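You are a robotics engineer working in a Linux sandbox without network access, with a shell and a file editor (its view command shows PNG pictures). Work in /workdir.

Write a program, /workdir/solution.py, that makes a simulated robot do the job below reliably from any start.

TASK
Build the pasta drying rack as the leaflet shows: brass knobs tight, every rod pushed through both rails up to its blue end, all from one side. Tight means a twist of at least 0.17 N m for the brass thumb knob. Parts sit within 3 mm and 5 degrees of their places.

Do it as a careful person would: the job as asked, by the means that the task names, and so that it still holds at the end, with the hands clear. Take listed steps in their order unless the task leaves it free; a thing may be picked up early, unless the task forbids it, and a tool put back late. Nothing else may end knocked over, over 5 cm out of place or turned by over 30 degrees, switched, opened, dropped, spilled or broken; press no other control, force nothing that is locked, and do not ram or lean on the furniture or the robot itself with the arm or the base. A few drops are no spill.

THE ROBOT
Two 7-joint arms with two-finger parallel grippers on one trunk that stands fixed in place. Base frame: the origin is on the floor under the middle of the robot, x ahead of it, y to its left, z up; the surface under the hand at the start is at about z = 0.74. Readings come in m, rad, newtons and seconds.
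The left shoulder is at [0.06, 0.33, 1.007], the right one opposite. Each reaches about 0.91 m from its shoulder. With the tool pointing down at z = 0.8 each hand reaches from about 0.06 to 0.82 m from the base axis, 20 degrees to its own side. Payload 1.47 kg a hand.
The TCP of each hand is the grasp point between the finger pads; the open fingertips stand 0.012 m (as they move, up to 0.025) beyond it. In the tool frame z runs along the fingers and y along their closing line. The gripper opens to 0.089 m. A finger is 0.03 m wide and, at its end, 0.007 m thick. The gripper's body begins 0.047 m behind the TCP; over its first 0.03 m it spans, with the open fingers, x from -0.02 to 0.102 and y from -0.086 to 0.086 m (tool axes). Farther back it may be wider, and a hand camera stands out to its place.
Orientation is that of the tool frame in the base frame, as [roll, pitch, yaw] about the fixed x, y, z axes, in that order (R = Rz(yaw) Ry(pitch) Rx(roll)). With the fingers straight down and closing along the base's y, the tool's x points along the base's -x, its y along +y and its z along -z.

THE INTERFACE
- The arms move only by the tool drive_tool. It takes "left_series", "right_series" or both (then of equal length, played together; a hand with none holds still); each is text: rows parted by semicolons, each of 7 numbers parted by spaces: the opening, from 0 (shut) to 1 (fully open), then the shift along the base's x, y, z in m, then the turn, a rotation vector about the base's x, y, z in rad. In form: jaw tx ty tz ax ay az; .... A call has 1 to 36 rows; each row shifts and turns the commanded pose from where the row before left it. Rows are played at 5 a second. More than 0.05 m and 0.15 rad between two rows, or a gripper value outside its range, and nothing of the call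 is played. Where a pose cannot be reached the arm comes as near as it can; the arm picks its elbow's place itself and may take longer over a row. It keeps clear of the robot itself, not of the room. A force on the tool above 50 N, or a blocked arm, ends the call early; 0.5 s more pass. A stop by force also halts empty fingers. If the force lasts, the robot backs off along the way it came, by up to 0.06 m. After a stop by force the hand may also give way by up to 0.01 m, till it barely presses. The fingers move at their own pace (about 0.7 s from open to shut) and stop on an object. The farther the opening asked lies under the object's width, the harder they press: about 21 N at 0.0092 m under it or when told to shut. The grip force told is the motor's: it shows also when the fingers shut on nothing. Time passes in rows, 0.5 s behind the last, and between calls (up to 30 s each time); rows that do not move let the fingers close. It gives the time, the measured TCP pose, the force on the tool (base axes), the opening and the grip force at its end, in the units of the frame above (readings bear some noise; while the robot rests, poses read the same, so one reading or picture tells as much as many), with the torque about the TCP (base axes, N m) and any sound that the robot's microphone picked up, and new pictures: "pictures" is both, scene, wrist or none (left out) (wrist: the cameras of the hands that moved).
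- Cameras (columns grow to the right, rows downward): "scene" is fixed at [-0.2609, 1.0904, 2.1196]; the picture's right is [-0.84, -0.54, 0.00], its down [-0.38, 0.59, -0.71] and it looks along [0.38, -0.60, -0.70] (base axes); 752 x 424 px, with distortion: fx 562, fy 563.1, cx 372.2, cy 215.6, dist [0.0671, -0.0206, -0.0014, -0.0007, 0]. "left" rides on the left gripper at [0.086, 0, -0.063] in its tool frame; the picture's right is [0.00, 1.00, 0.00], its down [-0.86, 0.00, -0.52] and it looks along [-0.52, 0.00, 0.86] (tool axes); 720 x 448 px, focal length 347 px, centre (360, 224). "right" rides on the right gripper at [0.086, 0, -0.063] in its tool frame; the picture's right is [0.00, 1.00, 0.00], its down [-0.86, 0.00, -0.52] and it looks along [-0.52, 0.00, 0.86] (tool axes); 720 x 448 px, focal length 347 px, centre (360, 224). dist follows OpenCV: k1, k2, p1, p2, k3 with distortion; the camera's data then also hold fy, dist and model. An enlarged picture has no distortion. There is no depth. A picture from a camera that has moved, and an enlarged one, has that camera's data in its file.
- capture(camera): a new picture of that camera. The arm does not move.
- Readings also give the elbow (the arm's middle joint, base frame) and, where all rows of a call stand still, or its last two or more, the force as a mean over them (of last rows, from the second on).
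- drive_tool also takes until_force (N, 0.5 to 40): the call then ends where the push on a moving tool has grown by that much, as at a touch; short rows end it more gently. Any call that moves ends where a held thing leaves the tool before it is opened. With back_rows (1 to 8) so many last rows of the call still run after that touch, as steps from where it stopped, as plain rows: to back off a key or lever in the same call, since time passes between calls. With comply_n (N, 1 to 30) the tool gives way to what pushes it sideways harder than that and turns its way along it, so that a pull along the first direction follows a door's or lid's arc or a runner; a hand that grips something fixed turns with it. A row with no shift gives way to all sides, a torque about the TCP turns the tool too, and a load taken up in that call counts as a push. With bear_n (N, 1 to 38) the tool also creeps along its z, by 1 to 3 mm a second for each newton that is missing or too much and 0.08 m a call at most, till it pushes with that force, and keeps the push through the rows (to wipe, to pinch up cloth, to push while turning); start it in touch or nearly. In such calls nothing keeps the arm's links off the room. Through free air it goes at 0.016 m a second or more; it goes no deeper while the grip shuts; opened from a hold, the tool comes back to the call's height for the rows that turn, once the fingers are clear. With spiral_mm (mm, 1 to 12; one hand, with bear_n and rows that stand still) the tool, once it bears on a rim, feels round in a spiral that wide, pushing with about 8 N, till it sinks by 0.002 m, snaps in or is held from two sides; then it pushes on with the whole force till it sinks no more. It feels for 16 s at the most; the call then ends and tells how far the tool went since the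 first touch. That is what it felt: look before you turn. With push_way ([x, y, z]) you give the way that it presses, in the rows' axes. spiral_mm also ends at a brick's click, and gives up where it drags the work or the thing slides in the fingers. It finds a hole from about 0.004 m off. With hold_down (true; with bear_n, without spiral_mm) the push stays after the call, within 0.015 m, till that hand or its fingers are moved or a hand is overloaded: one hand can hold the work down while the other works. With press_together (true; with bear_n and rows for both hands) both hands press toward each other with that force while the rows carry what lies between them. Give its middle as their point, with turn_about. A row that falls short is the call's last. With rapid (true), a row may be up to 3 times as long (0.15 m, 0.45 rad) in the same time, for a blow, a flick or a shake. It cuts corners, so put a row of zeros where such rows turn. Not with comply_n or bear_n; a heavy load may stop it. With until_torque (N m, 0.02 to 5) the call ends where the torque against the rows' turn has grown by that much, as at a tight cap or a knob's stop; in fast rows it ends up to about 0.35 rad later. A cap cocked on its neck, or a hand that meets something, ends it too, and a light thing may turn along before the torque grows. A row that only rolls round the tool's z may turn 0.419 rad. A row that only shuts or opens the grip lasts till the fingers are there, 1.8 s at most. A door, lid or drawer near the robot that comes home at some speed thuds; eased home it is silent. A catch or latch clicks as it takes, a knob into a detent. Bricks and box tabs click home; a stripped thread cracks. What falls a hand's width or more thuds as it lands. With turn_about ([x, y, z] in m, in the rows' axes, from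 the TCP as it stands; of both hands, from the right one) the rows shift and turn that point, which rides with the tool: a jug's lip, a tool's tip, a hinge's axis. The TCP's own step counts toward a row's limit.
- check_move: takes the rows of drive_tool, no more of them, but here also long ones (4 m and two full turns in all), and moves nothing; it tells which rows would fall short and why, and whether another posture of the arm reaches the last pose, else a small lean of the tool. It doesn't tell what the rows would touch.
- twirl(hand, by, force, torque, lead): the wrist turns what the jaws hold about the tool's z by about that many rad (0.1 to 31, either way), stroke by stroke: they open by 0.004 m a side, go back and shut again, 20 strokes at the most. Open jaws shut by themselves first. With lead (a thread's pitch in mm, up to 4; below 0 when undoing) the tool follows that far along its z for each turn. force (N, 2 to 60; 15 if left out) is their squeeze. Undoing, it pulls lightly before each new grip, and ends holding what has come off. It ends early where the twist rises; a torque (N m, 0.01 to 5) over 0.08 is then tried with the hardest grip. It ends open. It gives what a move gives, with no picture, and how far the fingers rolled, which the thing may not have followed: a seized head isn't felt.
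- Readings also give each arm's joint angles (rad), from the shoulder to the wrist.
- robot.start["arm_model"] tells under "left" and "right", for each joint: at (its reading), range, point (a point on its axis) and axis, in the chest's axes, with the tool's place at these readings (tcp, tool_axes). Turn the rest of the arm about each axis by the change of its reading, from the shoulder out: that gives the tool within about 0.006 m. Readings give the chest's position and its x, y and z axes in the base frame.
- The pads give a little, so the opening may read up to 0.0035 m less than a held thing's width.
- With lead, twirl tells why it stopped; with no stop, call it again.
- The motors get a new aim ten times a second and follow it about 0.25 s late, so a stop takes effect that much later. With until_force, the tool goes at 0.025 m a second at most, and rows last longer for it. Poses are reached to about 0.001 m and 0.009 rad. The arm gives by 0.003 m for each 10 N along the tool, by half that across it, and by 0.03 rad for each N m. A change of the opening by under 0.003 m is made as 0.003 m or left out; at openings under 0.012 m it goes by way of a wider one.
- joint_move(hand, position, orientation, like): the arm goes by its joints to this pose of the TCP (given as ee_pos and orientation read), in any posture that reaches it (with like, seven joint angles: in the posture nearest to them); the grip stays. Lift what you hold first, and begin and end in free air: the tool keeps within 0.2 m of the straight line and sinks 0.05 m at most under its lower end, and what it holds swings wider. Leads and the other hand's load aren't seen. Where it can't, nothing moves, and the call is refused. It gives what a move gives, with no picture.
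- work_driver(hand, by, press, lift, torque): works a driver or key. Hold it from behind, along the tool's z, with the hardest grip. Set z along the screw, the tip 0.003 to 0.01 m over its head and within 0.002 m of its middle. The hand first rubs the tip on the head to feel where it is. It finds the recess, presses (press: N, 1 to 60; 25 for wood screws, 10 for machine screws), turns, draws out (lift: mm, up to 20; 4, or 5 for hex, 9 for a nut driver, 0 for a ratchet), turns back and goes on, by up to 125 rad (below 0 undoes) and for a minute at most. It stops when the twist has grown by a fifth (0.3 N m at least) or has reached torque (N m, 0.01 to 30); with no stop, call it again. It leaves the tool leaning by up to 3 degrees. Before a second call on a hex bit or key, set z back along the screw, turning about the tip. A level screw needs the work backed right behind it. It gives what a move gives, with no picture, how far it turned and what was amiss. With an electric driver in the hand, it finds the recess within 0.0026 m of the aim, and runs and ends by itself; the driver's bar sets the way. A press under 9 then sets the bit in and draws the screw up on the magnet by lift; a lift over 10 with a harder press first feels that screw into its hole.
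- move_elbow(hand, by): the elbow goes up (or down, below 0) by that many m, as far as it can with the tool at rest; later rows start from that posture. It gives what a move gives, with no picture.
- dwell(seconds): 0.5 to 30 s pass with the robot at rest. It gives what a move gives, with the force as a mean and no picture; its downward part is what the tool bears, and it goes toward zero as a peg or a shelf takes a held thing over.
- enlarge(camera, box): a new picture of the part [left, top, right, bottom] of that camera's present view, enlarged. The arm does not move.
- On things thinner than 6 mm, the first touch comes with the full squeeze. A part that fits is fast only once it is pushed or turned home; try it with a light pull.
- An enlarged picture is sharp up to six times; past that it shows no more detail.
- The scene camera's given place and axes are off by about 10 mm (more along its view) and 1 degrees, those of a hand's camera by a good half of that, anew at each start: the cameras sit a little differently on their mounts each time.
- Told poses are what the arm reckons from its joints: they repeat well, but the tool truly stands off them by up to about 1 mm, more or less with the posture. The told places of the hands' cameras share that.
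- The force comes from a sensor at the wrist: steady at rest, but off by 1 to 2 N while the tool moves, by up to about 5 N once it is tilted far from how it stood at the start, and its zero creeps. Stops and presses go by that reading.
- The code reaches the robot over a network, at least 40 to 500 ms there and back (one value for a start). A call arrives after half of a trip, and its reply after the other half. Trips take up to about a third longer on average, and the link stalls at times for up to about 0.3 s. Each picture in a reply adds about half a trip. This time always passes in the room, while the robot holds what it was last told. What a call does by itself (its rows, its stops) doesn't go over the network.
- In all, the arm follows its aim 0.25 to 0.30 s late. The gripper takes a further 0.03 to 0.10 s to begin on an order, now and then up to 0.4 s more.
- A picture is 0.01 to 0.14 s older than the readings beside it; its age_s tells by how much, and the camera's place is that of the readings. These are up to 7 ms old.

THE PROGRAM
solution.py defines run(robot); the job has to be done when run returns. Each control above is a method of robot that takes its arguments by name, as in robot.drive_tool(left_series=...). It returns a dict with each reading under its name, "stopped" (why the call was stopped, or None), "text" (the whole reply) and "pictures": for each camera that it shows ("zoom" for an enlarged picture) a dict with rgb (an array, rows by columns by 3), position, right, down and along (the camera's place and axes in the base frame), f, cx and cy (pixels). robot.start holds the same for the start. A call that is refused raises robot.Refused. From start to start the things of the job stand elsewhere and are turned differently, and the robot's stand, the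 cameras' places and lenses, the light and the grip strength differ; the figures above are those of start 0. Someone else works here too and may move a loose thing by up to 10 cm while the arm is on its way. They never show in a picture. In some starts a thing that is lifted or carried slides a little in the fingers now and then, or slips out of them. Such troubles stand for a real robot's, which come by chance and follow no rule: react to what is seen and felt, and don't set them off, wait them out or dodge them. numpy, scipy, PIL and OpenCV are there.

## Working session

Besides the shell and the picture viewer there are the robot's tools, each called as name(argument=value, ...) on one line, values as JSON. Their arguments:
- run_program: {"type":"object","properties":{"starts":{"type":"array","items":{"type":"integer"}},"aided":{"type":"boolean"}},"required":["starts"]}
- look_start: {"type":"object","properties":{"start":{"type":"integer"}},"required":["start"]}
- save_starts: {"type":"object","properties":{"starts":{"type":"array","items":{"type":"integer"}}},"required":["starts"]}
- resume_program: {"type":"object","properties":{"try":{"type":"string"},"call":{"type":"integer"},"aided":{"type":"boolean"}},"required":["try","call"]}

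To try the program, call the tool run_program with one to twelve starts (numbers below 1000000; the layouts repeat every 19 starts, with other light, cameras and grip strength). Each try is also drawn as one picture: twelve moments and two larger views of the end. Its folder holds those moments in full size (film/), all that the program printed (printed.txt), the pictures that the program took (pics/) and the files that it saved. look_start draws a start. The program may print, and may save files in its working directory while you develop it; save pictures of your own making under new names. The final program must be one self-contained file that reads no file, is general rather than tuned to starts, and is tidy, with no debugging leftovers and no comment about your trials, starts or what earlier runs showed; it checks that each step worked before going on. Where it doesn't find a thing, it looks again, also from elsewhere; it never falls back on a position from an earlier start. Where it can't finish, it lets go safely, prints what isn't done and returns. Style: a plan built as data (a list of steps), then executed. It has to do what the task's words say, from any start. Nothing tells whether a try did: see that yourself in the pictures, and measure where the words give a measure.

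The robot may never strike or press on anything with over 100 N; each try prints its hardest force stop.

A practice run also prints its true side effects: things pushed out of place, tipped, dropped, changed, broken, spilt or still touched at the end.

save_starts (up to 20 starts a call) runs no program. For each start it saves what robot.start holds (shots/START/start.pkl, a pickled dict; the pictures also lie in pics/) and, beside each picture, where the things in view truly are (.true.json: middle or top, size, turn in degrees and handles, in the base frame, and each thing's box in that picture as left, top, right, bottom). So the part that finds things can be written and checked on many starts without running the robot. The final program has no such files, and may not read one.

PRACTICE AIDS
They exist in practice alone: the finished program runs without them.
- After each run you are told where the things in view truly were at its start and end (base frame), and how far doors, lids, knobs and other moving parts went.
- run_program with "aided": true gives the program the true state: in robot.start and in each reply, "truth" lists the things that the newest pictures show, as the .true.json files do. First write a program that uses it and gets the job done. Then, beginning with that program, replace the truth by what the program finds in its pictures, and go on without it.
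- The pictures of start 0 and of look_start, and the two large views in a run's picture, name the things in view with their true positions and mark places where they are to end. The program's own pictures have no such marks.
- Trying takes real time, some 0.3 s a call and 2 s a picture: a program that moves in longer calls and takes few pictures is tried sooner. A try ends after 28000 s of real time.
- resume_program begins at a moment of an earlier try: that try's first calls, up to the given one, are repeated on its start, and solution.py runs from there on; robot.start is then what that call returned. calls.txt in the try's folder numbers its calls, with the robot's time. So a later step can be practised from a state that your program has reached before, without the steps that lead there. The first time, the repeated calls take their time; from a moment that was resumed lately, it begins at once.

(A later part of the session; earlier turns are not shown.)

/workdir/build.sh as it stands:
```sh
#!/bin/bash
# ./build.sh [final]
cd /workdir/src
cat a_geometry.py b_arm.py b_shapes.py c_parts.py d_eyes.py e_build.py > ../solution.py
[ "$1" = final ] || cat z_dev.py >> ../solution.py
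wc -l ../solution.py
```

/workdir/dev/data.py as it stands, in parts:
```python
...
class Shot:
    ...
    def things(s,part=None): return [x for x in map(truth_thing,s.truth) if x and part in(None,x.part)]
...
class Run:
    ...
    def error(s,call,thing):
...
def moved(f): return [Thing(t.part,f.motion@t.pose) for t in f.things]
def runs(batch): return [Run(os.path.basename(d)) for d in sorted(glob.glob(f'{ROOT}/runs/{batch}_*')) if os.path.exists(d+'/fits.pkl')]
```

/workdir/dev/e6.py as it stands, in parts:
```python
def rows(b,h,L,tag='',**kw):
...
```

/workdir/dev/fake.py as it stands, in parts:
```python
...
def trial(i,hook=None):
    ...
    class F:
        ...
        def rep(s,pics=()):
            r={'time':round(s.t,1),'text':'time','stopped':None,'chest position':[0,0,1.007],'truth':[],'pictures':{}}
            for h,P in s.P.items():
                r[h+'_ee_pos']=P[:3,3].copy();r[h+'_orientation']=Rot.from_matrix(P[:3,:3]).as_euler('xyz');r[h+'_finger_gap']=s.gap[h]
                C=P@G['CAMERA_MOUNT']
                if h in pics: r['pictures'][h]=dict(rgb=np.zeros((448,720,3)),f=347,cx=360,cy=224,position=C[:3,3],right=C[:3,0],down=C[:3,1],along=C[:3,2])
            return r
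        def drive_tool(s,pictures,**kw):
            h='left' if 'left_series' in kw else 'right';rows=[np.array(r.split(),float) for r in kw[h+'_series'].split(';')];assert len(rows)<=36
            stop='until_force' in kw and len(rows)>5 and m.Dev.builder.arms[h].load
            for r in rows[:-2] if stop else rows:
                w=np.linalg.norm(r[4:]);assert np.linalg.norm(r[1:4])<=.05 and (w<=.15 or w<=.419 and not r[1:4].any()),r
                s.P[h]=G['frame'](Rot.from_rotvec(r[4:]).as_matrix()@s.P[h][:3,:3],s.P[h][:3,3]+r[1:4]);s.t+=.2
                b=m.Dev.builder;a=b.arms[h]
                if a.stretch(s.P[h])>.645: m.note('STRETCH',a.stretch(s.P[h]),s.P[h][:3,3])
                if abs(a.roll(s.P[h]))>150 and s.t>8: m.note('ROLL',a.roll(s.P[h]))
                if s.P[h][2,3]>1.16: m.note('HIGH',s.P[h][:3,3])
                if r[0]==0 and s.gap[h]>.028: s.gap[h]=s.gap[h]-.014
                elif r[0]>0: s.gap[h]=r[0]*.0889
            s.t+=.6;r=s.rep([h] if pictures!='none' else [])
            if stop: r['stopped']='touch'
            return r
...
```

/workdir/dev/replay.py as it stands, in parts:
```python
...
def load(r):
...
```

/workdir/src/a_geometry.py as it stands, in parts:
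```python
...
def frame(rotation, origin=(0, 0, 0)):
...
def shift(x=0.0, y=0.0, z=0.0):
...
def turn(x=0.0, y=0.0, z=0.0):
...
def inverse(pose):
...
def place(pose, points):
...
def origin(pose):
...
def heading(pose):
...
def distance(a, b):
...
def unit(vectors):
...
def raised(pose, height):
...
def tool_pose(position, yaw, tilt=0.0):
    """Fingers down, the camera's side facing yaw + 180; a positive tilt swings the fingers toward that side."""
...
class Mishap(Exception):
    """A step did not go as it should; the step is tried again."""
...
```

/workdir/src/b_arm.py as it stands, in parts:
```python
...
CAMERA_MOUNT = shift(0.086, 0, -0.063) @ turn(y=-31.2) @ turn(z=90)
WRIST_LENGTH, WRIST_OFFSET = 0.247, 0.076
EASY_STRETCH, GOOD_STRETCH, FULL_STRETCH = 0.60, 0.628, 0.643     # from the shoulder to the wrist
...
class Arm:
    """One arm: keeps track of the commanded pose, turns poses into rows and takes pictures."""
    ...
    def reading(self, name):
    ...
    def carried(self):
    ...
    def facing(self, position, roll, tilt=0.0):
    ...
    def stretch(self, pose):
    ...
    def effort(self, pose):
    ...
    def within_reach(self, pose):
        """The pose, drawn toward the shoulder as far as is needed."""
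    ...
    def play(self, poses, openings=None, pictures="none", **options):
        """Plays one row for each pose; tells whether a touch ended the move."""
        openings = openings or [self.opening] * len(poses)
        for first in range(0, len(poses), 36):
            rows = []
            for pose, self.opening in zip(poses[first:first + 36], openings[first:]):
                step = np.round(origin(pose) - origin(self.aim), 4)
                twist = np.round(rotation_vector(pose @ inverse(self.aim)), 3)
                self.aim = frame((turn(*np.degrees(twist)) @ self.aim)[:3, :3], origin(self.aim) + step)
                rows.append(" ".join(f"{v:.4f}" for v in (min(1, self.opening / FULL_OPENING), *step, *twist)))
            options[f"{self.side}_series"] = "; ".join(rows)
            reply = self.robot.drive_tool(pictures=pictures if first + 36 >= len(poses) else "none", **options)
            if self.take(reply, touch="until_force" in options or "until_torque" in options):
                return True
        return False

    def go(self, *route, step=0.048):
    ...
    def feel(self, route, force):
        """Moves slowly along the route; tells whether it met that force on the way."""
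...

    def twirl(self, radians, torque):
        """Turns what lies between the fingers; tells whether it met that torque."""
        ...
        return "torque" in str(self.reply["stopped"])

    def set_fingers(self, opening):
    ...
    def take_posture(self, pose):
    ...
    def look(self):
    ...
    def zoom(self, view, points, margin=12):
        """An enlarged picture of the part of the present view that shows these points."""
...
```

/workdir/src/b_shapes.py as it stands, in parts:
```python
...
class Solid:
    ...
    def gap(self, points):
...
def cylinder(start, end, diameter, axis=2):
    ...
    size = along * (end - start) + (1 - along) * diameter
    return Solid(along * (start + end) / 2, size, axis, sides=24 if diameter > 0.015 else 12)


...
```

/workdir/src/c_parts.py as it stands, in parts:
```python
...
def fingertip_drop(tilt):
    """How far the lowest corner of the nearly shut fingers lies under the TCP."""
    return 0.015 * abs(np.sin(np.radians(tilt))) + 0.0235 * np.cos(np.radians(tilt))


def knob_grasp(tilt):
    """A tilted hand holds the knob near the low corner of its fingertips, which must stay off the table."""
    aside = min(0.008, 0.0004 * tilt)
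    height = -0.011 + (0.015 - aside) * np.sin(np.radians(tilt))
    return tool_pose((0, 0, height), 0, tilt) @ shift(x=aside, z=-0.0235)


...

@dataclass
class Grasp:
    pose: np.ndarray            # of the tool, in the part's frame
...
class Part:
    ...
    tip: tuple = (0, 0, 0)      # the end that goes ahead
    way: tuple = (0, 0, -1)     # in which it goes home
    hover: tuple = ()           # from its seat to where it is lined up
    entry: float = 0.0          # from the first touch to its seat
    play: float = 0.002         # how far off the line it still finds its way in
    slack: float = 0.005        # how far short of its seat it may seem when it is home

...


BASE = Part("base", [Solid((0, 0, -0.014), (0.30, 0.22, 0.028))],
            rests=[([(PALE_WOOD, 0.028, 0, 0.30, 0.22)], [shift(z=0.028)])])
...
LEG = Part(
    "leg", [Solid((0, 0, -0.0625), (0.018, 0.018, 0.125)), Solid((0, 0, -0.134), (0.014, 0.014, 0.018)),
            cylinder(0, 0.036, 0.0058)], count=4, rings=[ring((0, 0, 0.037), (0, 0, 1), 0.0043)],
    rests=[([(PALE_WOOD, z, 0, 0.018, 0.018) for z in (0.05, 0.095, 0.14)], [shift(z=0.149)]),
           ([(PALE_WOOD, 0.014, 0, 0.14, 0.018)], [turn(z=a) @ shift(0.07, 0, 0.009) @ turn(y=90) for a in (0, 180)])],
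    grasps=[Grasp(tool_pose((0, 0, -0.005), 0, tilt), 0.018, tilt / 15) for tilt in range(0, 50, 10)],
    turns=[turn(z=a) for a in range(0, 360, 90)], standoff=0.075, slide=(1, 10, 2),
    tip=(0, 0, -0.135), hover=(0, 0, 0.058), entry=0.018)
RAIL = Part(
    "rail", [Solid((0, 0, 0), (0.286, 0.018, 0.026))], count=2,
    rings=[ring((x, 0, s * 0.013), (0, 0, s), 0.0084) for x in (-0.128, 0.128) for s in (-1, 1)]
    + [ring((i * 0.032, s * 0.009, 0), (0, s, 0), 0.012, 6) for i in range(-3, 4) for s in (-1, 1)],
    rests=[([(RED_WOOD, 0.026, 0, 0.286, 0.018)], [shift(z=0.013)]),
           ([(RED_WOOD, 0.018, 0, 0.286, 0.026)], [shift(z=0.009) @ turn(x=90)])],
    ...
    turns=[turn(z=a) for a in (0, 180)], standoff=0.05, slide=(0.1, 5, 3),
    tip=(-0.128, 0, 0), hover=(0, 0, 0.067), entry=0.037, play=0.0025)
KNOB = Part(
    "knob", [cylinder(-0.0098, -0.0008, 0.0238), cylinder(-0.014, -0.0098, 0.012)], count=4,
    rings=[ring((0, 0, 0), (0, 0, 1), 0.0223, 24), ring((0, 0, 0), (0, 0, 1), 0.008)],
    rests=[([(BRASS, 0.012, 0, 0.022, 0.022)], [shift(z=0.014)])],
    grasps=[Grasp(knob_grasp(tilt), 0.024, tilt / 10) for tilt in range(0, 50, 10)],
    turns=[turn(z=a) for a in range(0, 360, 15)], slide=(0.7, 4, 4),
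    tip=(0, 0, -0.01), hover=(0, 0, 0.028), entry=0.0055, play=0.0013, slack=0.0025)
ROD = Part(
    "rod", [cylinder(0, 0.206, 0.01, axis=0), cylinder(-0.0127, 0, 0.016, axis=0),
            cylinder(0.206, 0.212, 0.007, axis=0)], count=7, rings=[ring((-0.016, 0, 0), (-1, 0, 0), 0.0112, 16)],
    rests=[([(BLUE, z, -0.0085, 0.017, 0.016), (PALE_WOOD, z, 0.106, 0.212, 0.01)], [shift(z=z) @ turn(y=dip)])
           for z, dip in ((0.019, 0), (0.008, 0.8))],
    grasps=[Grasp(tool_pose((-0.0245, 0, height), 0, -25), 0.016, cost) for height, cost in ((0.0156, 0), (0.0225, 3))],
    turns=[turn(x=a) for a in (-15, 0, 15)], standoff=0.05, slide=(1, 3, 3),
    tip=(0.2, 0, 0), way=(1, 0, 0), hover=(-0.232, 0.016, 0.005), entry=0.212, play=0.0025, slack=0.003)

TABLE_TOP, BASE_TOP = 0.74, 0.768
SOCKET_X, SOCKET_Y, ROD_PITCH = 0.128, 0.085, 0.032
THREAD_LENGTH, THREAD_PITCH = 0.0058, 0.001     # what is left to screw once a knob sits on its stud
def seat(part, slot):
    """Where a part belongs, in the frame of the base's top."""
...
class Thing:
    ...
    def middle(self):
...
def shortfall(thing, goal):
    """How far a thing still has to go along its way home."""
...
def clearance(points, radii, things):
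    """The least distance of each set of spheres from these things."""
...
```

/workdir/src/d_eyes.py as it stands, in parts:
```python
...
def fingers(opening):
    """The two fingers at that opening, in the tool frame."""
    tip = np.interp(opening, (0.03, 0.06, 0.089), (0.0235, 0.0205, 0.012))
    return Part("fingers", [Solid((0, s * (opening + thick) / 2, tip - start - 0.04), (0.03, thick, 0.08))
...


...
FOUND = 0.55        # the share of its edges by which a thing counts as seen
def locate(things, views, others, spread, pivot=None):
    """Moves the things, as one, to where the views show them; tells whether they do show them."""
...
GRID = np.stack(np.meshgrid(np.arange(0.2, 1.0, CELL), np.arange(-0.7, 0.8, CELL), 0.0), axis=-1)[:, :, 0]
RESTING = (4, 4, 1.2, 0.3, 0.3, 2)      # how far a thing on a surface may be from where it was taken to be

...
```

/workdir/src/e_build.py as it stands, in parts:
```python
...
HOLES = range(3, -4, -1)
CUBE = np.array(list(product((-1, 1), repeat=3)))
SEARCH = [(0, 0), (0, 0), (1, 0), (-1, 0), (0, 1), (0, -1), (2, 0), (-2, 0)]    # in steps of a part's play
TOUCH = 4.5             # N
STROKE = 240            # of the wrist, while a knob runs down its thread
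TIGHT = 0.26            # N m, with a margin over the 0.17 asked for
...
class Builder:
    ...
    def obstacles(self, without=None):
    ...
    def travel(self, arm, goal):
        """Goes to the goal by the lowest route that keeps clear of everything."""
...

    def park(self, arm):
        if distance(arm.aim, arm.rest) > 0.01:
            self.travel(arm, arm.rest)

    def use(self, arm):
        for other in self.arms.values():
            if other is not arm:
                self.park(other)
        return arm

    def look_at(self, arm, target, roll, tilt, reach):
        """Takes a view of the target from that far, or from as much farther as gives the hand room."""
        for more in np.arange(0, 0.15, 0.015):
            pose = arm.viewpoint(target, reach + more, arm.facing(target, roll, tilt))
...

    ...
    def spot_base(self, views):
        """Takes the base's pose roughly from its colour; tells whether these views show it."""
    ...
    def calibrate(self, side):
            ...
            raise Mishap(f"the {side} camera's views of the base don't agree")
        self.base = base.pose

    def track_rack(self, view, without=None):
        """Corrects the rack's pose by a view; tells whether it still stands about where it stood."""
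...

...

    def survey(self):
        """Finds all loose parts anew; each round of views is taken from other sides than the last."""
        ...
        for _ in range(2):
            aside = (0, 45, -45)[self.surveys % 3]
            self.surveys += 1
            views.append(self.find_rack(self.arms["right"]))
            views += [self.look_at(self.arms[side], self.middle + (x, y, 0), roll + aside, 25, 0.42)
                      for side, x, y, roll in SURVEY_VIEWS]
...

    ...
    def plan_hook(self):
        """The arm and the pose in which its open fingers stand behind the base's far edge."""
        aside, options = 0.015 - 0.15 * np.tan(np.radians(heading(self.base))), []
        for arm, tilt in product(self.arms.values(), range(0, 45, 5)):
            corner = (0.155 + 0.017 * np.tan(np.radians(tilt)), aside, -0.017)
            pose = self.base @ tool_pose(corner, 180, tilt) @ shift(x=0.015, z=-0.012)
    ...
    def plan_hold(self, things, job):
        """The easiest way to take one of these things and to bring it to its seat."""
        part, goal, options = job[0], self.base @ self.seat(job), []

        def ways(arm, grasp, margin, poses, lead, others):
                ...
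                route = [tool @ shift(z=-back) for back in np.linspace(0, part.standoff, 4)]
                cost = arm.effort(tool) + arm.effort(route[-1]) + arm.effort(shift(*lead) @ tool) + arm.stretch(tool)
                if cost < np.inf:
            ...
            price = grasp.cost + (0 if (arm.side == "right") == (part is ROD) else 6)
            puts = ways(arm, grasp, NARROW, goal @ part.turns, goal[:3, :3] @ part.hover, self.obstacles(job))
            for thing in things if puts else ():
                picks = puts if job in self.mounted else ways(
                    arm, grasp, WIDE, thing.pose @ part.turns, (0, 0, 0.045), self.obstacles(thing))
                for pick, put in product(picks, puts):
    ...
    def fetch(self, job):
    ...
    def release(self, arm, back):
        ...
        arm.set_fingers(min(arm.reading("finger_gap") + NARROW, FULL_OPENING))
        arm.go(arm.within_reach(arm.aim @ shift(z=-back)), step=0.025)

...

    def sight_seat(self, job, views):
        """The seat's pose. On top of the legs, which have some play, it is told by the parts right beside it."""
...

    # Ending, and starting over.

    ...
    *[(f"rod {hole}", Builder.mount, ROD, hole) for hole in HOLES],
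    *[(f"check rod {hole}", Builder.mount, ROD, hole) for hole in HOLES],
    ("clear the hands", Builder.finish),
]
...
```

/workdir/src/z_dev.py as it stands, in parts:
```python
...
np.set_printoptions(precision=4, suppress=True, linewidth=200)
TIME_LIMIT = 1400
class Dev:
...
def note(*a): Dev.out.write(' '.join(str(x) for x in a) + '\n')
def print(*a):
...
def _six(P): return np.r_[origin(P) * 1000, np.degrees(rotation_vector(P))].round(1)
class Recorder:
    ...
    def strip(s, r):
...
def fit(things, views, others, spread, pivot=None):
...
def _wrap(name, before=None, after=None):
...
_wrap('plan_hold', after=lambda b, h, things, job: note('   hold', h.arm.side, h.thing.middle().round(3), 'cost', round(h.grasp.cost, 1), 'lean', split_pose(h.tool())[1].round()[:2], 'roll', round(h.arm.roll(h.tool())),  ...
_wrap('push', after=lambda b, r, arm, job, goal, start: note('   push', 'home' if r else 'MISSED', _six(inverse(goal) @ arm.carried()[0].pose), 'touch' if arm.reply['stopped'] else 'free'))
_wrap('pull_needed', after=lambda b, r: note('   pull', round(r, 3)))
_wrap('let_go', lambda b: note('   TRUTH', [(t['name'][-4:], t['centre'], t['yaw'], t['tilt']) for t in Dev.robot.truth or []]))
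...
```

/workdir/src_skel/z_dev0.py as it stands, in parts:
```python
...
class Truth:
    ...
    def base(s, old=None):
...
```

```bash
cd /workdir && cp -r src /tmp/src_014 && python3 - <<'E'
import re
def sub(f,a,b,n=1):
    s=open('src/'+f).read();assert s.count(a)>=1,(f,a);open('src/'+f,'w').write(s.replace(a,b,n))
def between(f,a,b,new):
    s=open('src/'+f).read();i=s.index(a);j=s.index(b,i);open('src/'+f,'w').write(s[:i]+new+s[j:])
# ---- arm
sub('b_arm.py','''WRIST_LENGTH,''','''FINGERTIP = 0.0235      # beyond the TCP, with the fingers nearly shut
TOUCH = 4.5             # N
WRIST_LENGTH,''')
sub('b_arm.py','''    def twirl(self''','''    def push(self, pose, way, start, end):
        """Moves from start to end before the pose, slowly near both, till a touch; gives how far short it stays."""
        shorts = [short for i, short in enumerate(np.linspace(start, end, 2 + int((start - end) / 0.002)))
                  if short > start - 0.011 or short < 0.005 or short == end or i % 10 == 0]
        self.feel([shift(*-short * way) @ pose for short in shorts], TOUCH)
        return (origin(pose) - origin(self.pose())) @ way

    def feel_for_hole(self):
        self.play([self.aim] * 2, bear_n=8, spiral_mm=4, push_way=[0, 0, -1])
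        self.aim = self.pose()

    def back_off(self, length):
        self.go(self.within_reach(self.aim @ shift(z=-length)), step=0.025)

    def twirl(self''')
sub('b_arm.py','''touch="until_force" in options or "until_torque" in options)''','''touch=len(options) > 1)''')
sub('b_shapes.py','diameter > 0.015','diameter > 0.008')
# ---- parts
sub('c_parts.py','0.0235 * np.cos','FINGERTIP * np.cos')
sub('c_parts.py','z=-0.0235)','z=-FINGERTIP)')
sub('c_parts.py','''    way: tuple''','''    tail: tuple = (0, 0, 0)     # where it is pressed home
    way: tuple''')
sub('c_parts.py','''    play: float''','''    pause: float = -0.005       # how far before its seat the first push ends
    play: float''')
sub('c_parts.py','tip=(0, 0, -0.135),','tip=(0, 0, -0.135), tail=(0, 0, 0.037),')
sub('c_parts.py','tip=(-0.128, 0, 0),','tip=(-0.128, 0, 0), tail=(0, 0, 0.013),')
sub('c_parts.py','(0, s, 0), 0.012, 6)','(0, s, 0), 0.012)')
sub('c_parts.py','hover=(0, 0, 0.028), entry=0.0055, play=0.0013, slack=0.0025','hover=(0.016, 0, 0.028), entry=0.0055, play=0.0013, slack=0.0026')
sub('c_parts.py','tool_pose((-0.0245, 0, height), 0, -25), 0.016, cost) for height, cost in ((0.0156, 0), (0.0225, 3))','tool_pose((-0.0085, 0, height), 0, -25), 0.016, cost) for height, cost in ((0.019, 0), (0.0213, 3))')
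sub('c_parts.py','tip=(0.2, 0, 0), way=(1, 0, 0), hover=(-0.232, 0.016, 0.005), entry=0.212, play=0.0025, slack=0.003','tip=(0.2, 0, 0), tail=(-0.016, 0, 0), way=(1, 0, 0), hover=(-0.232, 0.016, 0.005), entry=0.212, pause=0.058,\n    play=0.0025, slack=0.008')
sub('d_eyes.py','(0.0235, 0.0205','(FINGERTIP, 0.0205')
sub('d_eyes.py','RESTING = (4, 4, 1.2, 0.3, 0.3, 2)','RESTING = (4, 4, 0.1, 0.3, 0.3, 2)')
# ---- builder
f='e_build.py'
sub(f,'TOUCH = 4.5             # N\n','')
between(f,'    def park(self','    def look_at','''    def park(self, arm):
        if distance(arm.aim, arm.rest) > 0.01:
            self.travel(arm, arm.rest)
        if abs(arm.reading("joint angles")[0]) > 1:     # the elbow has wandered
            arm.take_posture(arm.rest)

    def use(self, arm):
        for other in self.arms.values():
            if other is not arm or abs(arm.reading("joint angles")[0]) > 1.8 and not arm.load:
                self.park(other)
        return arm

''')
between(f,'    def track_rack','    def survey','''    def track_rack(self, view):
        """Corrects the rack's pose by a view of its base; tells whether it still stands about where it stood."""
        base, *others = self.rack()
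        found = locate([base], [view], others + view.arm.carried() + self.loose, (3, 3, 1, 0.2, 0.2, 1))
        self.base = shift(*origin(base.pose)[:2], BASE_TOP) @ turn(z=heading(base.pose))
        return found

    def find_rack(self, arm):
        """Looks at the rack from above, and searches for it if it has been moved."""
        for roll in (0, 50, -50):
            last_seen, view = self.base, self.look_at(arm, origin(self.base), roll, 25, 0.42)
            if self.track_rack(view) or self.spot_base([view]) and self.track_rack(view):
                return view
            self.base = last_seen
        raise Mishap("the rack is not to be seen")

''')
sub(f,'''        self.base = base.pose

    def track''','''        self.base = raised(base.pose, BASE_TOP)

    def track''')
sub(f,'arm.effort(shift(*lead) @ tool) + arm.stretch(tool)','arm.effort(pose @ lead @ grasp.pose) + arm.stretch(tool)')
sub(f,'goal[:3, :3] @ part.hover, self','shift(*part.hover), self')
sub(f,'(0, 0, 0.045), self.obstacles(thing))','shift(z=0.045), self.obstacles(thing))')
sub(f,'''        arm.go(arm.within_reach(arm.aim @ shift(z=-back)), step=0.025)''','''        arm.back_off(back)''')
between(f,'    def sight_seat','    # Ending, and','''    def sight_load(self, arm, job, target):
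        """Measures how the part sits in the hand; gives a view, and an enlarged one of its tip and the target."""
        part, view = job[0], arm.look()
        held = Thing(part, view.tool @ arm.load.pose)
        ends = np.vstack([end + 0.012 * CUBE for end in (place(held.pose, part.tip), target)])
        views, pivot = [view, arm.zoom(view, ends)], frame(held.pose[:3, :3], place(view.tool, (0, 0, 0.012)))
        level, down, pitch = part.slide
        for height in (down, 0.1):      # unless it has slid, its height is known best from where it was taken
            motion, share = fit([held], views, self.rack(job), (level, 0.5, height, 0.3, pitch, 0.5), pivot)
            if distance(motion @ pivot, pivot) > 0.003:
                break
        if share < FOUND:
            raise Mishap(f"the {part.name} sits badly in the fingers")
        arm.load.pose, arm.aim = inverse(view.tool) @ motion @ held.pose, arm.pose()
        return views

    def sight_seat(self, job, views, ahead=0.0):
        """The seat's pose, or one ahead of it. On top of the legs, which have some play, the parts there tell it."""
        way, rack = np.array(job[0].way), self.rack(job)
        goal = self.base @ self.seat(job) @ shift(*ahead * way)
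        near = [thing for thing in rack if thing.part in (LEG, RAIL) and clearance(origin(goal)[None], 0, [thing]) < 0.025]
        if near:
            others = views[0].arm.carried() + [thing for thing in rack if thing not in near]
            motion, share = fit(near, views, others, (*1.2 - 1.1 * np.abs(way), 0.1, 0.1, 0.2), goal)
            goal = motion @ goal if share > FOUND else goal
        return goal

    def line_up(self, hold, job):
        """Hovers before the seat and measures both the part in the hand and the seat; gives the part's goal."""
        arm, part = hold.arm, job[0]

        def hover():
            return self.base @ self.seat(job) @ hold.twist @ shift(*part.hover) @ inverse(arm.load.pose)

        for _ in range(4):
            self.travel(arm, hover())
            mouth = place(self.base @ self.seat(job) @ hold.twist, part.tip - part.entry * np.array(part.way))
            views = self.sight_load(arm, job, mouth)
            if not self.track_rack(views[0]):
                self.find_rack(arm)
            elif distance(arm.aim, hover()) < 0.012:
                return self.sight_seat(job, views[1:]) @ hold.twist
        raise Mishap(f"the {part.name} can't be lined up")

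    def push(self, arm, job, goal, start, end):
        """Pushes the held part from start to end before its goal; tells whether it got there."""
        part = job[0]
        try:
            short = arm.push(goal @ inverse(arm.load.pose), goal[:3, :3] @ part.way, start, end)
            if part is KNOB and short > part.slack:
                arm.feel_for_hole()
        finally:
            self.mounted[job] = inverse(self.base) @ arm.carried()[0].pose
        return shortfall(arm.carried()[0], goal) < max(end, 0) + part.slack

    def thread(self, arm, job):
        """Swings a rod about the first rail's hole till its tip faces that of the second, and pushes it in."""
        for steps in SEARCH:
            views = self.sight_load(arm, job, place(self.base @ self.seat(job), (2 * SOCKET_Y, 0, 0)))
            rod, far = arm.carried()[0].pose, self.sight_seat(job, views, 2 * SOCKET_Y) @ aside(ROD, steps)
            hole = place(rod, (ROD.pause + 0.009, 0, 0))
            swing = turn(*np.degrees(np.cross(rod[:3, 0], unit(origin(far) - hole))))
            start = shift(*hole) @ swing @ shift(*-hole) @ rod
            arm.go(start @ inverse(arm.load.pose))
            if self.push(arm, job, start @ shift(x=ROD.pause), ROD.pause - 0.01, 0.022):
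                return True
            arm.go(start @ inverse(arm.load.pose), step=0.01)
        return False

    def insert(self, hold, job):
        arm, part, way = hold.arm, job[0], np.array(job[0].way)
        for steps in SEARCH:
            goal = self.line_up(hold, job) @ aside(part, steps)
            before = [goal @ shift(*-(part.entry + gap) * way) @ inverse(arm.load.pose) for gap in (0.012, 0.005)]
            arm.go(*before)
            if self.push(arm, job, goal, part.entry + 0.003, part.pause) and (part is not ROD or self.thread(arm, job)):
                return
            del self.mounted[job]
            arm.go(before[0], step=0.02)
        raise Mishap(f"the {part.name} does not go in")

    def mount(self, part, slot):
        job, hold = (part, slot), None
        if job not in self.mounted:
            hold = self.fetch(job)
            with suppress(Slip):        # it may have dropped into its place, which is looked at next
                self.insert(hold, job)
            self.mounted.setdefault(job, self.seat(job))
            self.release(hold.arm, part.standoff)
        else:
            hold = self.plan_hold([Thing(part, self.base @ self.mounted[job])], job)
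            self.travel(hold.arm, self.base @ self.mounted[job] @ hold.grasp.pose @ shift(z=-part.standoff))
        goal, short = self.measure(job, hold.arm.look())
        if short > part.slack and abs(self.press(hold.arm, job, goal, short)) > part.slack:
            raise Mishap(f"the {part.name} does not go home")
        self.mounted[job] = self.seat(job)

    def measure(self, job, view):
        """The seat of a mounted part and how far short of it the part is; by other views if this one doesn't tell."""
        part, way, arm = job[0], np.array(job[0].way), view.arm
        for roll in (None, 50, -50):
            if roll is not None:
                view = self.look_at(arm, origin(self.base @ self.mounted[job]), roll, 15, 0.22)
            if not self.track_rack(view):
                self.find_rack(arm)
                continue
            goal = self.sight_seat(job, [view])
            for short in (shortfall(Thing(part, self.base @ self.mounted[job]), goal), 0):
                thing = Thing(part, goal @ shift(*-short * way))
                if locate([thing], [view], self.rack(job), (*0.5 + 4 * np.abs(way), 0.4, 0.4, 0.4), thing.pose):
                    return goal, shortfall(thing, goal)
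        del self.mounted[job]
        raise Mishap(f"the {part.name} is not in its place")

    def press(self, arm, job, goal, short):
        """Presses a part along its way with the shut fingertips; gives how far short of the goal it stays."""
        part, attitude = job[0], arm.aim[:3, :3]
        way = goal[:3, :3] @ part.way
        corner = 0.015 * np.sign(np.round(way @ attitude[:, 0], 1))
        pose = frame(attitude, place(goal, part.tail)) @ shift(x=-corner, z=-FINGERTIP)
        arm.set_fingers(0)
        self.travel(arm, shift(*-(short + 0.012) * way) @ pose)
        short = arm.push(pose, way, short + 0.008, -0.012)
        self.mounted[job] = self.seat(job) @ shift(*-short * np.array(part.way))
        arm.back_off(0.03)
        return short

    # Screwing a knob down.

    def tighten(self, corner):
        job, opening = (KNOB, corner), 0.035
        if job not in self.mounted:
            self.mount(*job)
        above = place(self.base @ self.seat(job), (0, 0, 0.03))
        arm = min(self.arms.values(), key=lambda a: max(a.stretch(tool_pose(above, 0)), 0.625 * (a.side == "right")))
        arm.opening = opening
        self.travel(self.use(arm), arm.within_reach(shift(z=0.028) @ arm.facing(above, STROKE / 2)))
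        goal, _ = self.measure(job, arm.look())
        left = origin(self.mounted[job])[2] - origin(seat(*job))[2]
        pose = arm.facing(place(goal, (0, 0, left - THREAD_LENGTH + 0.013)), STROKE / 2)
        self.travel(arm, shift(z=0.02) @ pose)
        if arm.feel([pose], 6):
            raise Mishap("the fingers met the knob")
        for _ in range(int(left / THREAD_PITCH * 360 / STROKE)):
            stroke = [arm.aim @ turn(z=roll) for roll in np.linspace(0, STROKE, 12)]
            if arm.play(stroke, [0] * 12, until_torque=0.1):
                break
            sunk = shift(z=-THREAD_PITCH * STROKE / 360)
            arm.play(stroke[-1:] + [sunk @ pose for pose in stroke[::-1]], [opening] * 13)
        tight = any(arm.twirl(12, TIGHT) for _ in range(3))
        arm.back_off(0.025)
        if abs(self.press(arm, job, goal, -THREAD_LENGTH / 2) + THREAD_LENGTH) > KNOB.slack or not tight:
            raise Mishap("the knob is not tight on the rail")

''')
sub(f,'''@dataclass
class Hold''','''def aside(part, steps):
    """A shift across the part's way."""
    return shift(*part.play * (steps[0] * np.roll(part.way, 1) + steps[1] * np.roll(part.way, 2)))


@dataclass
class Hold''')
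sub(f,'''    *[(f"check rod {hole}", Builder.mount, ROD, hole) for hole in HOLES],\n''','')
sub(f,'aside = (0, 45, -45)[self.surveys % 3]','twist = (0, 35, -35)[self.surveys % 3]')
sub(f,'roll + aside, 25','roll + twist, 25')
sub(f,'aside, options = 0.015 -','side, options = 0.015 -')
sub(f,'np.radians(tilt)), aside, -0.017','np.radians(tilt)), side, -0.017')
sub('c_parts.py','''    aside = min(0.008, 0.0004 * tilt)
    height = -0.011 + (0.015 - aside) * np.sin(np.radians(tilt))
    return tool_pose((0, 0, height), 0, tilt) @ shift(x=aside''','''    offset = min(0.008, 0.0004 * tilt)
    height = -0.011 + (0.015 - offset) * np.sin(np.radians(tilt))
    return tool_pose((0, 0, height), 0, tilt) @ shift(x=offset''')
# ---- dev
z='z_dev.py'
between(z,"_wrap('push'","_wrap('pull_needed'",'''_wrap('push', after=lambda b, r, arm, job, goal, start, end: note('   push', job[0].name, round(end * 1000), 'home' if r else 'MISSED', _six(inverse(goal) @ arm.carried()[0].pose), 'touch' if arm.reply['stopped'] else 'free', arm.reading('contact_force').round(1)))
_wrap('press', after=lambda b, r, arm, job, goal, short: note('   press', job[0].name, round(short * 1000, 1), '->', round(r * 1000, 1)))
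_ffh = Arm.feel_for_hole
def _f(arm):
    p = arm.pose(); t = Dev.robot.time; _ffh(arm); note('   SPIRAL', ((origin(arm.pose()) - origin(p)) * 1000).round(1), round(Dev.robot.time - t, 1), 's stopped:', arm.reply['stopped'], arm.reading('contact_force'), [l for l in arm.reply['text'].split('\\n') if not l.startswith(('left_', 'right_', 'chest', 'time'))])
Arm.feel_for_hole = _f
_lu = Builder.line_up
def _l(b, hold, job):
    goal = _lu(b, hold, job); mode = int(round(b.robot.start['left_ee_pos'][0] * 1e4)) % 3
    if FORCE and job == (KNOB, (-1, 1)) and not getattr(b, 'forced', 0):
        b.forced = 1; note('   FORCED', mode)
        if mode == 1: return shift(x=0.003) @ goal
        if mode == 2: return shift(z=-0.0035) @ goal
    return goal
FORCE = True
Builder.line_up = _l
''')
E
./build.sh && python3 dev/fake.py 'PRINT|Error|File|END|STRETCH|ROLL|HIGH|press|MISS' 0 3 2>&1 | head -50
```

```text
1330 ../solution.py
##### 0
PRINT Trouble in calibrate: 'right_joint angles'
PRINT Trouble in calibrate: 'right_joint angles'
PRINT Trouble in calibrate: 'right_joint angles'
PRINT Trouble in calibrate: 'right_joint angles'
PRINT Trouble in calibrate: 'right_joint angles'
PRINT Trouble in finish: 'right_joint angles'
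PRINT Trouble in finish: 'right_joint angles'
  File "/workdir/solution.py", line 1204, in attempt
  File "/workdir/solution.py", line 1183, in finish
  File "/workdir/solution.py", line 818, in park
  File "/workdir/solution.py", line 127, in reading
KeyError: 'right_joint angles'
  File "/workdir/solution.py", line 1328, in run
  File "/workdir/solution.py", line 1231, in run
  File "/workdir/solution.py", line 1298, in g
  File "/workdir/solution.py", line 1207, in attempt
  File "/workdir/solution.py", line 1246, in print
    if Dev.troubles > 6: raise SystemError('too many troubles')
SystemError: too many troubles
END t 7.8 calls 4
##### 3
PRINT Trouble in calibrate: 'right_joint angles'
PRINT Trouble in calibrate: 'right_joint angles'
PRINT Trouble in calibrate: 'right_joint angles'
PRINT Trouble in calibrate: 'right_joint angles'
PRINT Trouble in calibrate: 'right_joint angles'
PRINT Trouble in finish: 'right_joint angles'
PRINT Trouble in finish: 'right_joint angles'
  File "/workdir/solution.py", line 1204, in attempt
  File "/workdir/solution.py", line 1183, in finish
  File "/workdir/solution.py", line 818, in park
  File "/workdir/solution.py", line 127, in reading
KeyError: 'right_joint angles'
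  File "/workdir/solution.py", line 1328, in run
  File "/workdir/solution.py", line 1231, in run
  File "/workdir/solution.py", line 1298, in g
  File "/workdir/solution.py", line 1207, in attempt
  File "/workdir/solution.py", line 1246, in print
    if Dev.troubles > 6: raise SystemError('too many troubles')
SystemError: too many troubles
END t 7.8 calls 4
```

```bash
cd /workdir && python3 - <<'E'
s=open('dev/fake.py').read()
s=s.replace("r[h+'_finger_gap']=s.gap[h]","r[h+'_finger_gap']=s.gap[h];r[h+'_joint angles']=np.zeros(7);r[h+'_contact_force']=np.zeros(3)")
s=s.replace("""stop='until_force' in kw and len(rows)>5 and m.Dev.builder.arms[h].load
            for r in rows[:-2] if stop else rows:""","""a=m.Dev.builder.arms[h];cut=0
            if 'until_force' in kw and len(rows)>5: cut=(0 if a.load.part is m.ROD else 2) if a.load else (3 if 'tighten' in m.Dev.step else 4)
            stop=cut>0
            for r in rows[:-cut] if stop else rows:""")
open('dev/fake.py','w').write(s)
E
python3 dev/fake.py 'PRINT|Error|File|END|STRETCH|ROLL|HIGH|press|MISS|push rod' 0 2>&1 | head -50
```

```text
##### 0
   press knob -2.9 -> -6.3
   press knob -2.9 -> -6.3
   press knob -2.9 -> -6.3
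   press knob -2.9 -> -6.3
PRINT Trouble in mount: no rod lies within reach
PRINT Trouble in mount: no rod lies within reach
PRINT Trouble in mount: no rod lies within reach
PRINT Trouble in mount: no rod lies within reach
PRINT Trouble in mount: no rod lies within reach
PRINT Not done: rod 3, rod 2, rod 1, rod 0, rod -1, rod -2, rod -3
END t 770.8 calls 365
```

```bash
cd /workdir && python3 - <<'E'
def sub(f,a,b,n=1):
    s=open('src/'+f).read();assert s.count(a)>=1,(f,a);open('src/'+f,'w').write(s.replace(a,b,n))
sub('e_build.py',"part, goal, options = job[0], self.base @ self.seat(job), []","part, options = job[0], []\n        goal = self.base @ self.seat(job) @ shift(x=-ROD_LEFT * (part is ROD))")
sub('e_build.py',"ROD.pause - 0.01, 0.022)","ROD.pause - 0.01, ROD_LEFT)")
sub('e_build.py',"STROKE = 240","ROD_LEFT = 0.022        # of a rod's way, when the fingers leave it to press on its end\nSTROKE = 240")
E
./build.sh; for s in 0 5 9 14; do python3 dev/fake.py 'PRINT|Error|File|END|STRETCH|ROLL|HIGH|MISS|press rod' $s 2>&1 | head -14; done
```

```text
1332 ../solution.py
##### 0
   press rod 22.1 -> -4.4
   press rod 22.0 -> -4.3
   press rod 22.1 -> -4.4
   press rod 22.0 -> -4.0
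   press rod 22.0 -> -4.3
   press rod 22.1 -> -4.4
   press rod 22.0 -> -4.3
PRINT The rack is built.
END t 840.0 calls 431
##### 5
   press rod 22.1 -> -4.4
   press rod 22.1 -> -4.4
   press rod 22.1 -> -4.3
   press rod 22.0 -> -4.3
   press rod 22.1 -> -4.4
   press rod 22.1 -> -4.4
   press rod 22.1 -> -4.3
PRINT The rack is built.
END t 841.8 calls 431
##### 9
PRINT Trouble in mount: no knob lies within reach
   press rod 22.0 -> -4.4
   press rod 21.9 -> -4.1
   press rod 22.0 -> -4.0
   press rod 22.0 -> -4.0
   press rod 22.0 -> -4.0
   press rod 22.0 -> -4.4
   press rod 22.0 -> -4.4
PRINT The rack is built.
END t 871.4 calls 451
##### 14
   press rod 22.0 -> -4.4
   press rod 22.0 -> -4.0
   press rod 22.0 -> -4.0
   press rod 22.0 -> -4.4
   press rod 22.0 -> -4.0
   press rod 22.0 -> -4.4
   press rod 22.0 -> -4.1
PRINT The rack is built.
END t 859.0 calls 438
```

```bash
cd /workdir/dev && cat > t15.py <<'E'
# re-run inspect / track_rack fits of batch 014 with pinned heights and the base alone
from data import *
import collections
out=collections.defaultdict(list)
for R in runs('014'):
    for f in R.fits:
        if f.who=='inspect' and f.share>.5:
            t=f.things[0];z={ROD:.759,LEG:.889,RAIL:.753,KNOB:.754}[t.part];T=Thing(t.part,raised(t.pose,z));sp=f.spread.copy();sp[2]=.1
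            m,s=fit([T],R.views(f),f.others,sp,raised(f.pivot,T.middle()[2]));e=R.error(f.call,Thing(t.part,m@T.pose));e0=R.error(f.call,moved(f)[0])
            out[t.part.name].append((s,f.share,e,e0))
        if f.who=='track_rack' and f.call%2==0:
            b=f.things[0];m,s=fit([b],R.views(f),f.things[1:]+f.others,f.spread,f.pivot)
            out['base '+f.step.split()[min(1,len(f.step.split())-1)][:4].strip('(-1,')].append((s,f.share,R.error(f.call,Thing(BASE,m@b.pose)),R.error(f.call,moved(f)[0])))
for k,v in out.items():
    E=np.array([x[2] for x in v if x[2] is not None]);E0=np.array([x[3] for x in v if x[3] is not None])
    print(k,len(v),'share min/mean',np.round([min(x[0] for x in v),np.mean([x[0] for x in v])],2),'was',np.round([min(x[1] for x in v),np.mean([x[1] for x in v])],2),'err',E.mean(0).round(1),E.std(0).round(1),'was',E0.mean(0).round(1),E0.std(0).round(1))
E
python3 t15.py
```

```text
leg 12 share min/mean [0.78 0.84] was [0.77 0.85] err [0.3 0.  0. ] [0.7 1.5 0. ] was [0.9 0.1 1.3] [0.7 1.4 0.8]
base leg 20 share min/mean [0.83 0.94] was [0.83 0.9 ] err [0.4 0.5 0.6] [1.3 1.8 0.5] was [0.4 0.5 0.5] [1.3 1.8 0.5]
rail 12 share min/mean [0.81 0.89] was [0.83 0.9 ] err [ 0.4 -0.1  0. ] [1.  1.6 0. ] was [ 0.4 -0.   0.6] [0.9 1.6 0.2]
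base rail 10 share min/mean [0.87 0.94] was [0.5 0.7] err [0.2 0.8 0.4] [1.1 1.  0.3] was [0.4 0.7 0.1] [1.6 1.  0.7]
knob 6 share min/mean [0.72 0.79] was [0.71 0.79] err [ 0.7  0.1 -0. ] [0.6 1.4 0. ] was [ 0.3  0.1 -1.4] [0.5 1.4 0.6]
base knob 10 share min/mean [0.86 0.95] was [0.75 0.8 ] err [1.6 0.4 0.7] [1.3 1.7 0.7] was [1.4 0.4 0.8] [1.2 1.7 0.8]
base draw 4 share min/mean [0.98 0.99] was [0.98 0.99] err [ 0.8  0.6 -0. ] [0.5 0.3 0.4] was [ 0.8  0.6 -0. ] [0.5 0.3 0.4]
base  4 share min/mean [0.89 0.94] was [0.73 0.79] err [ 0.7 -0.   0.7] [1.  1.5 0.7] was [ 0.6 -0.4  0.8] [1.  1.4 1. ]
rod 9 share min/mean [0.83 0.87] was [0.8  0.82] err [-0.  -0.3 -0.2] [0.3 0.6 0.2] was [ 0.5  2.3 -1.6] [0.2 0.5 0.2]
base rod 35 share min/mean [0.91 0.95] was [0.6 0.7] err [-0.2 -0.6 -0.4] [0.3 0.4 0.3] was [-0.1 -0.5 -0.5] [0.3 0.6 0.3]
```

```bash
cd /workdir && sed -i 's/^TIME_LIMIT = 1400/TIME_LIMIT = 1400/' src/z_dev.py && ./build.sh
```

```text
1332 ../solution.py
```

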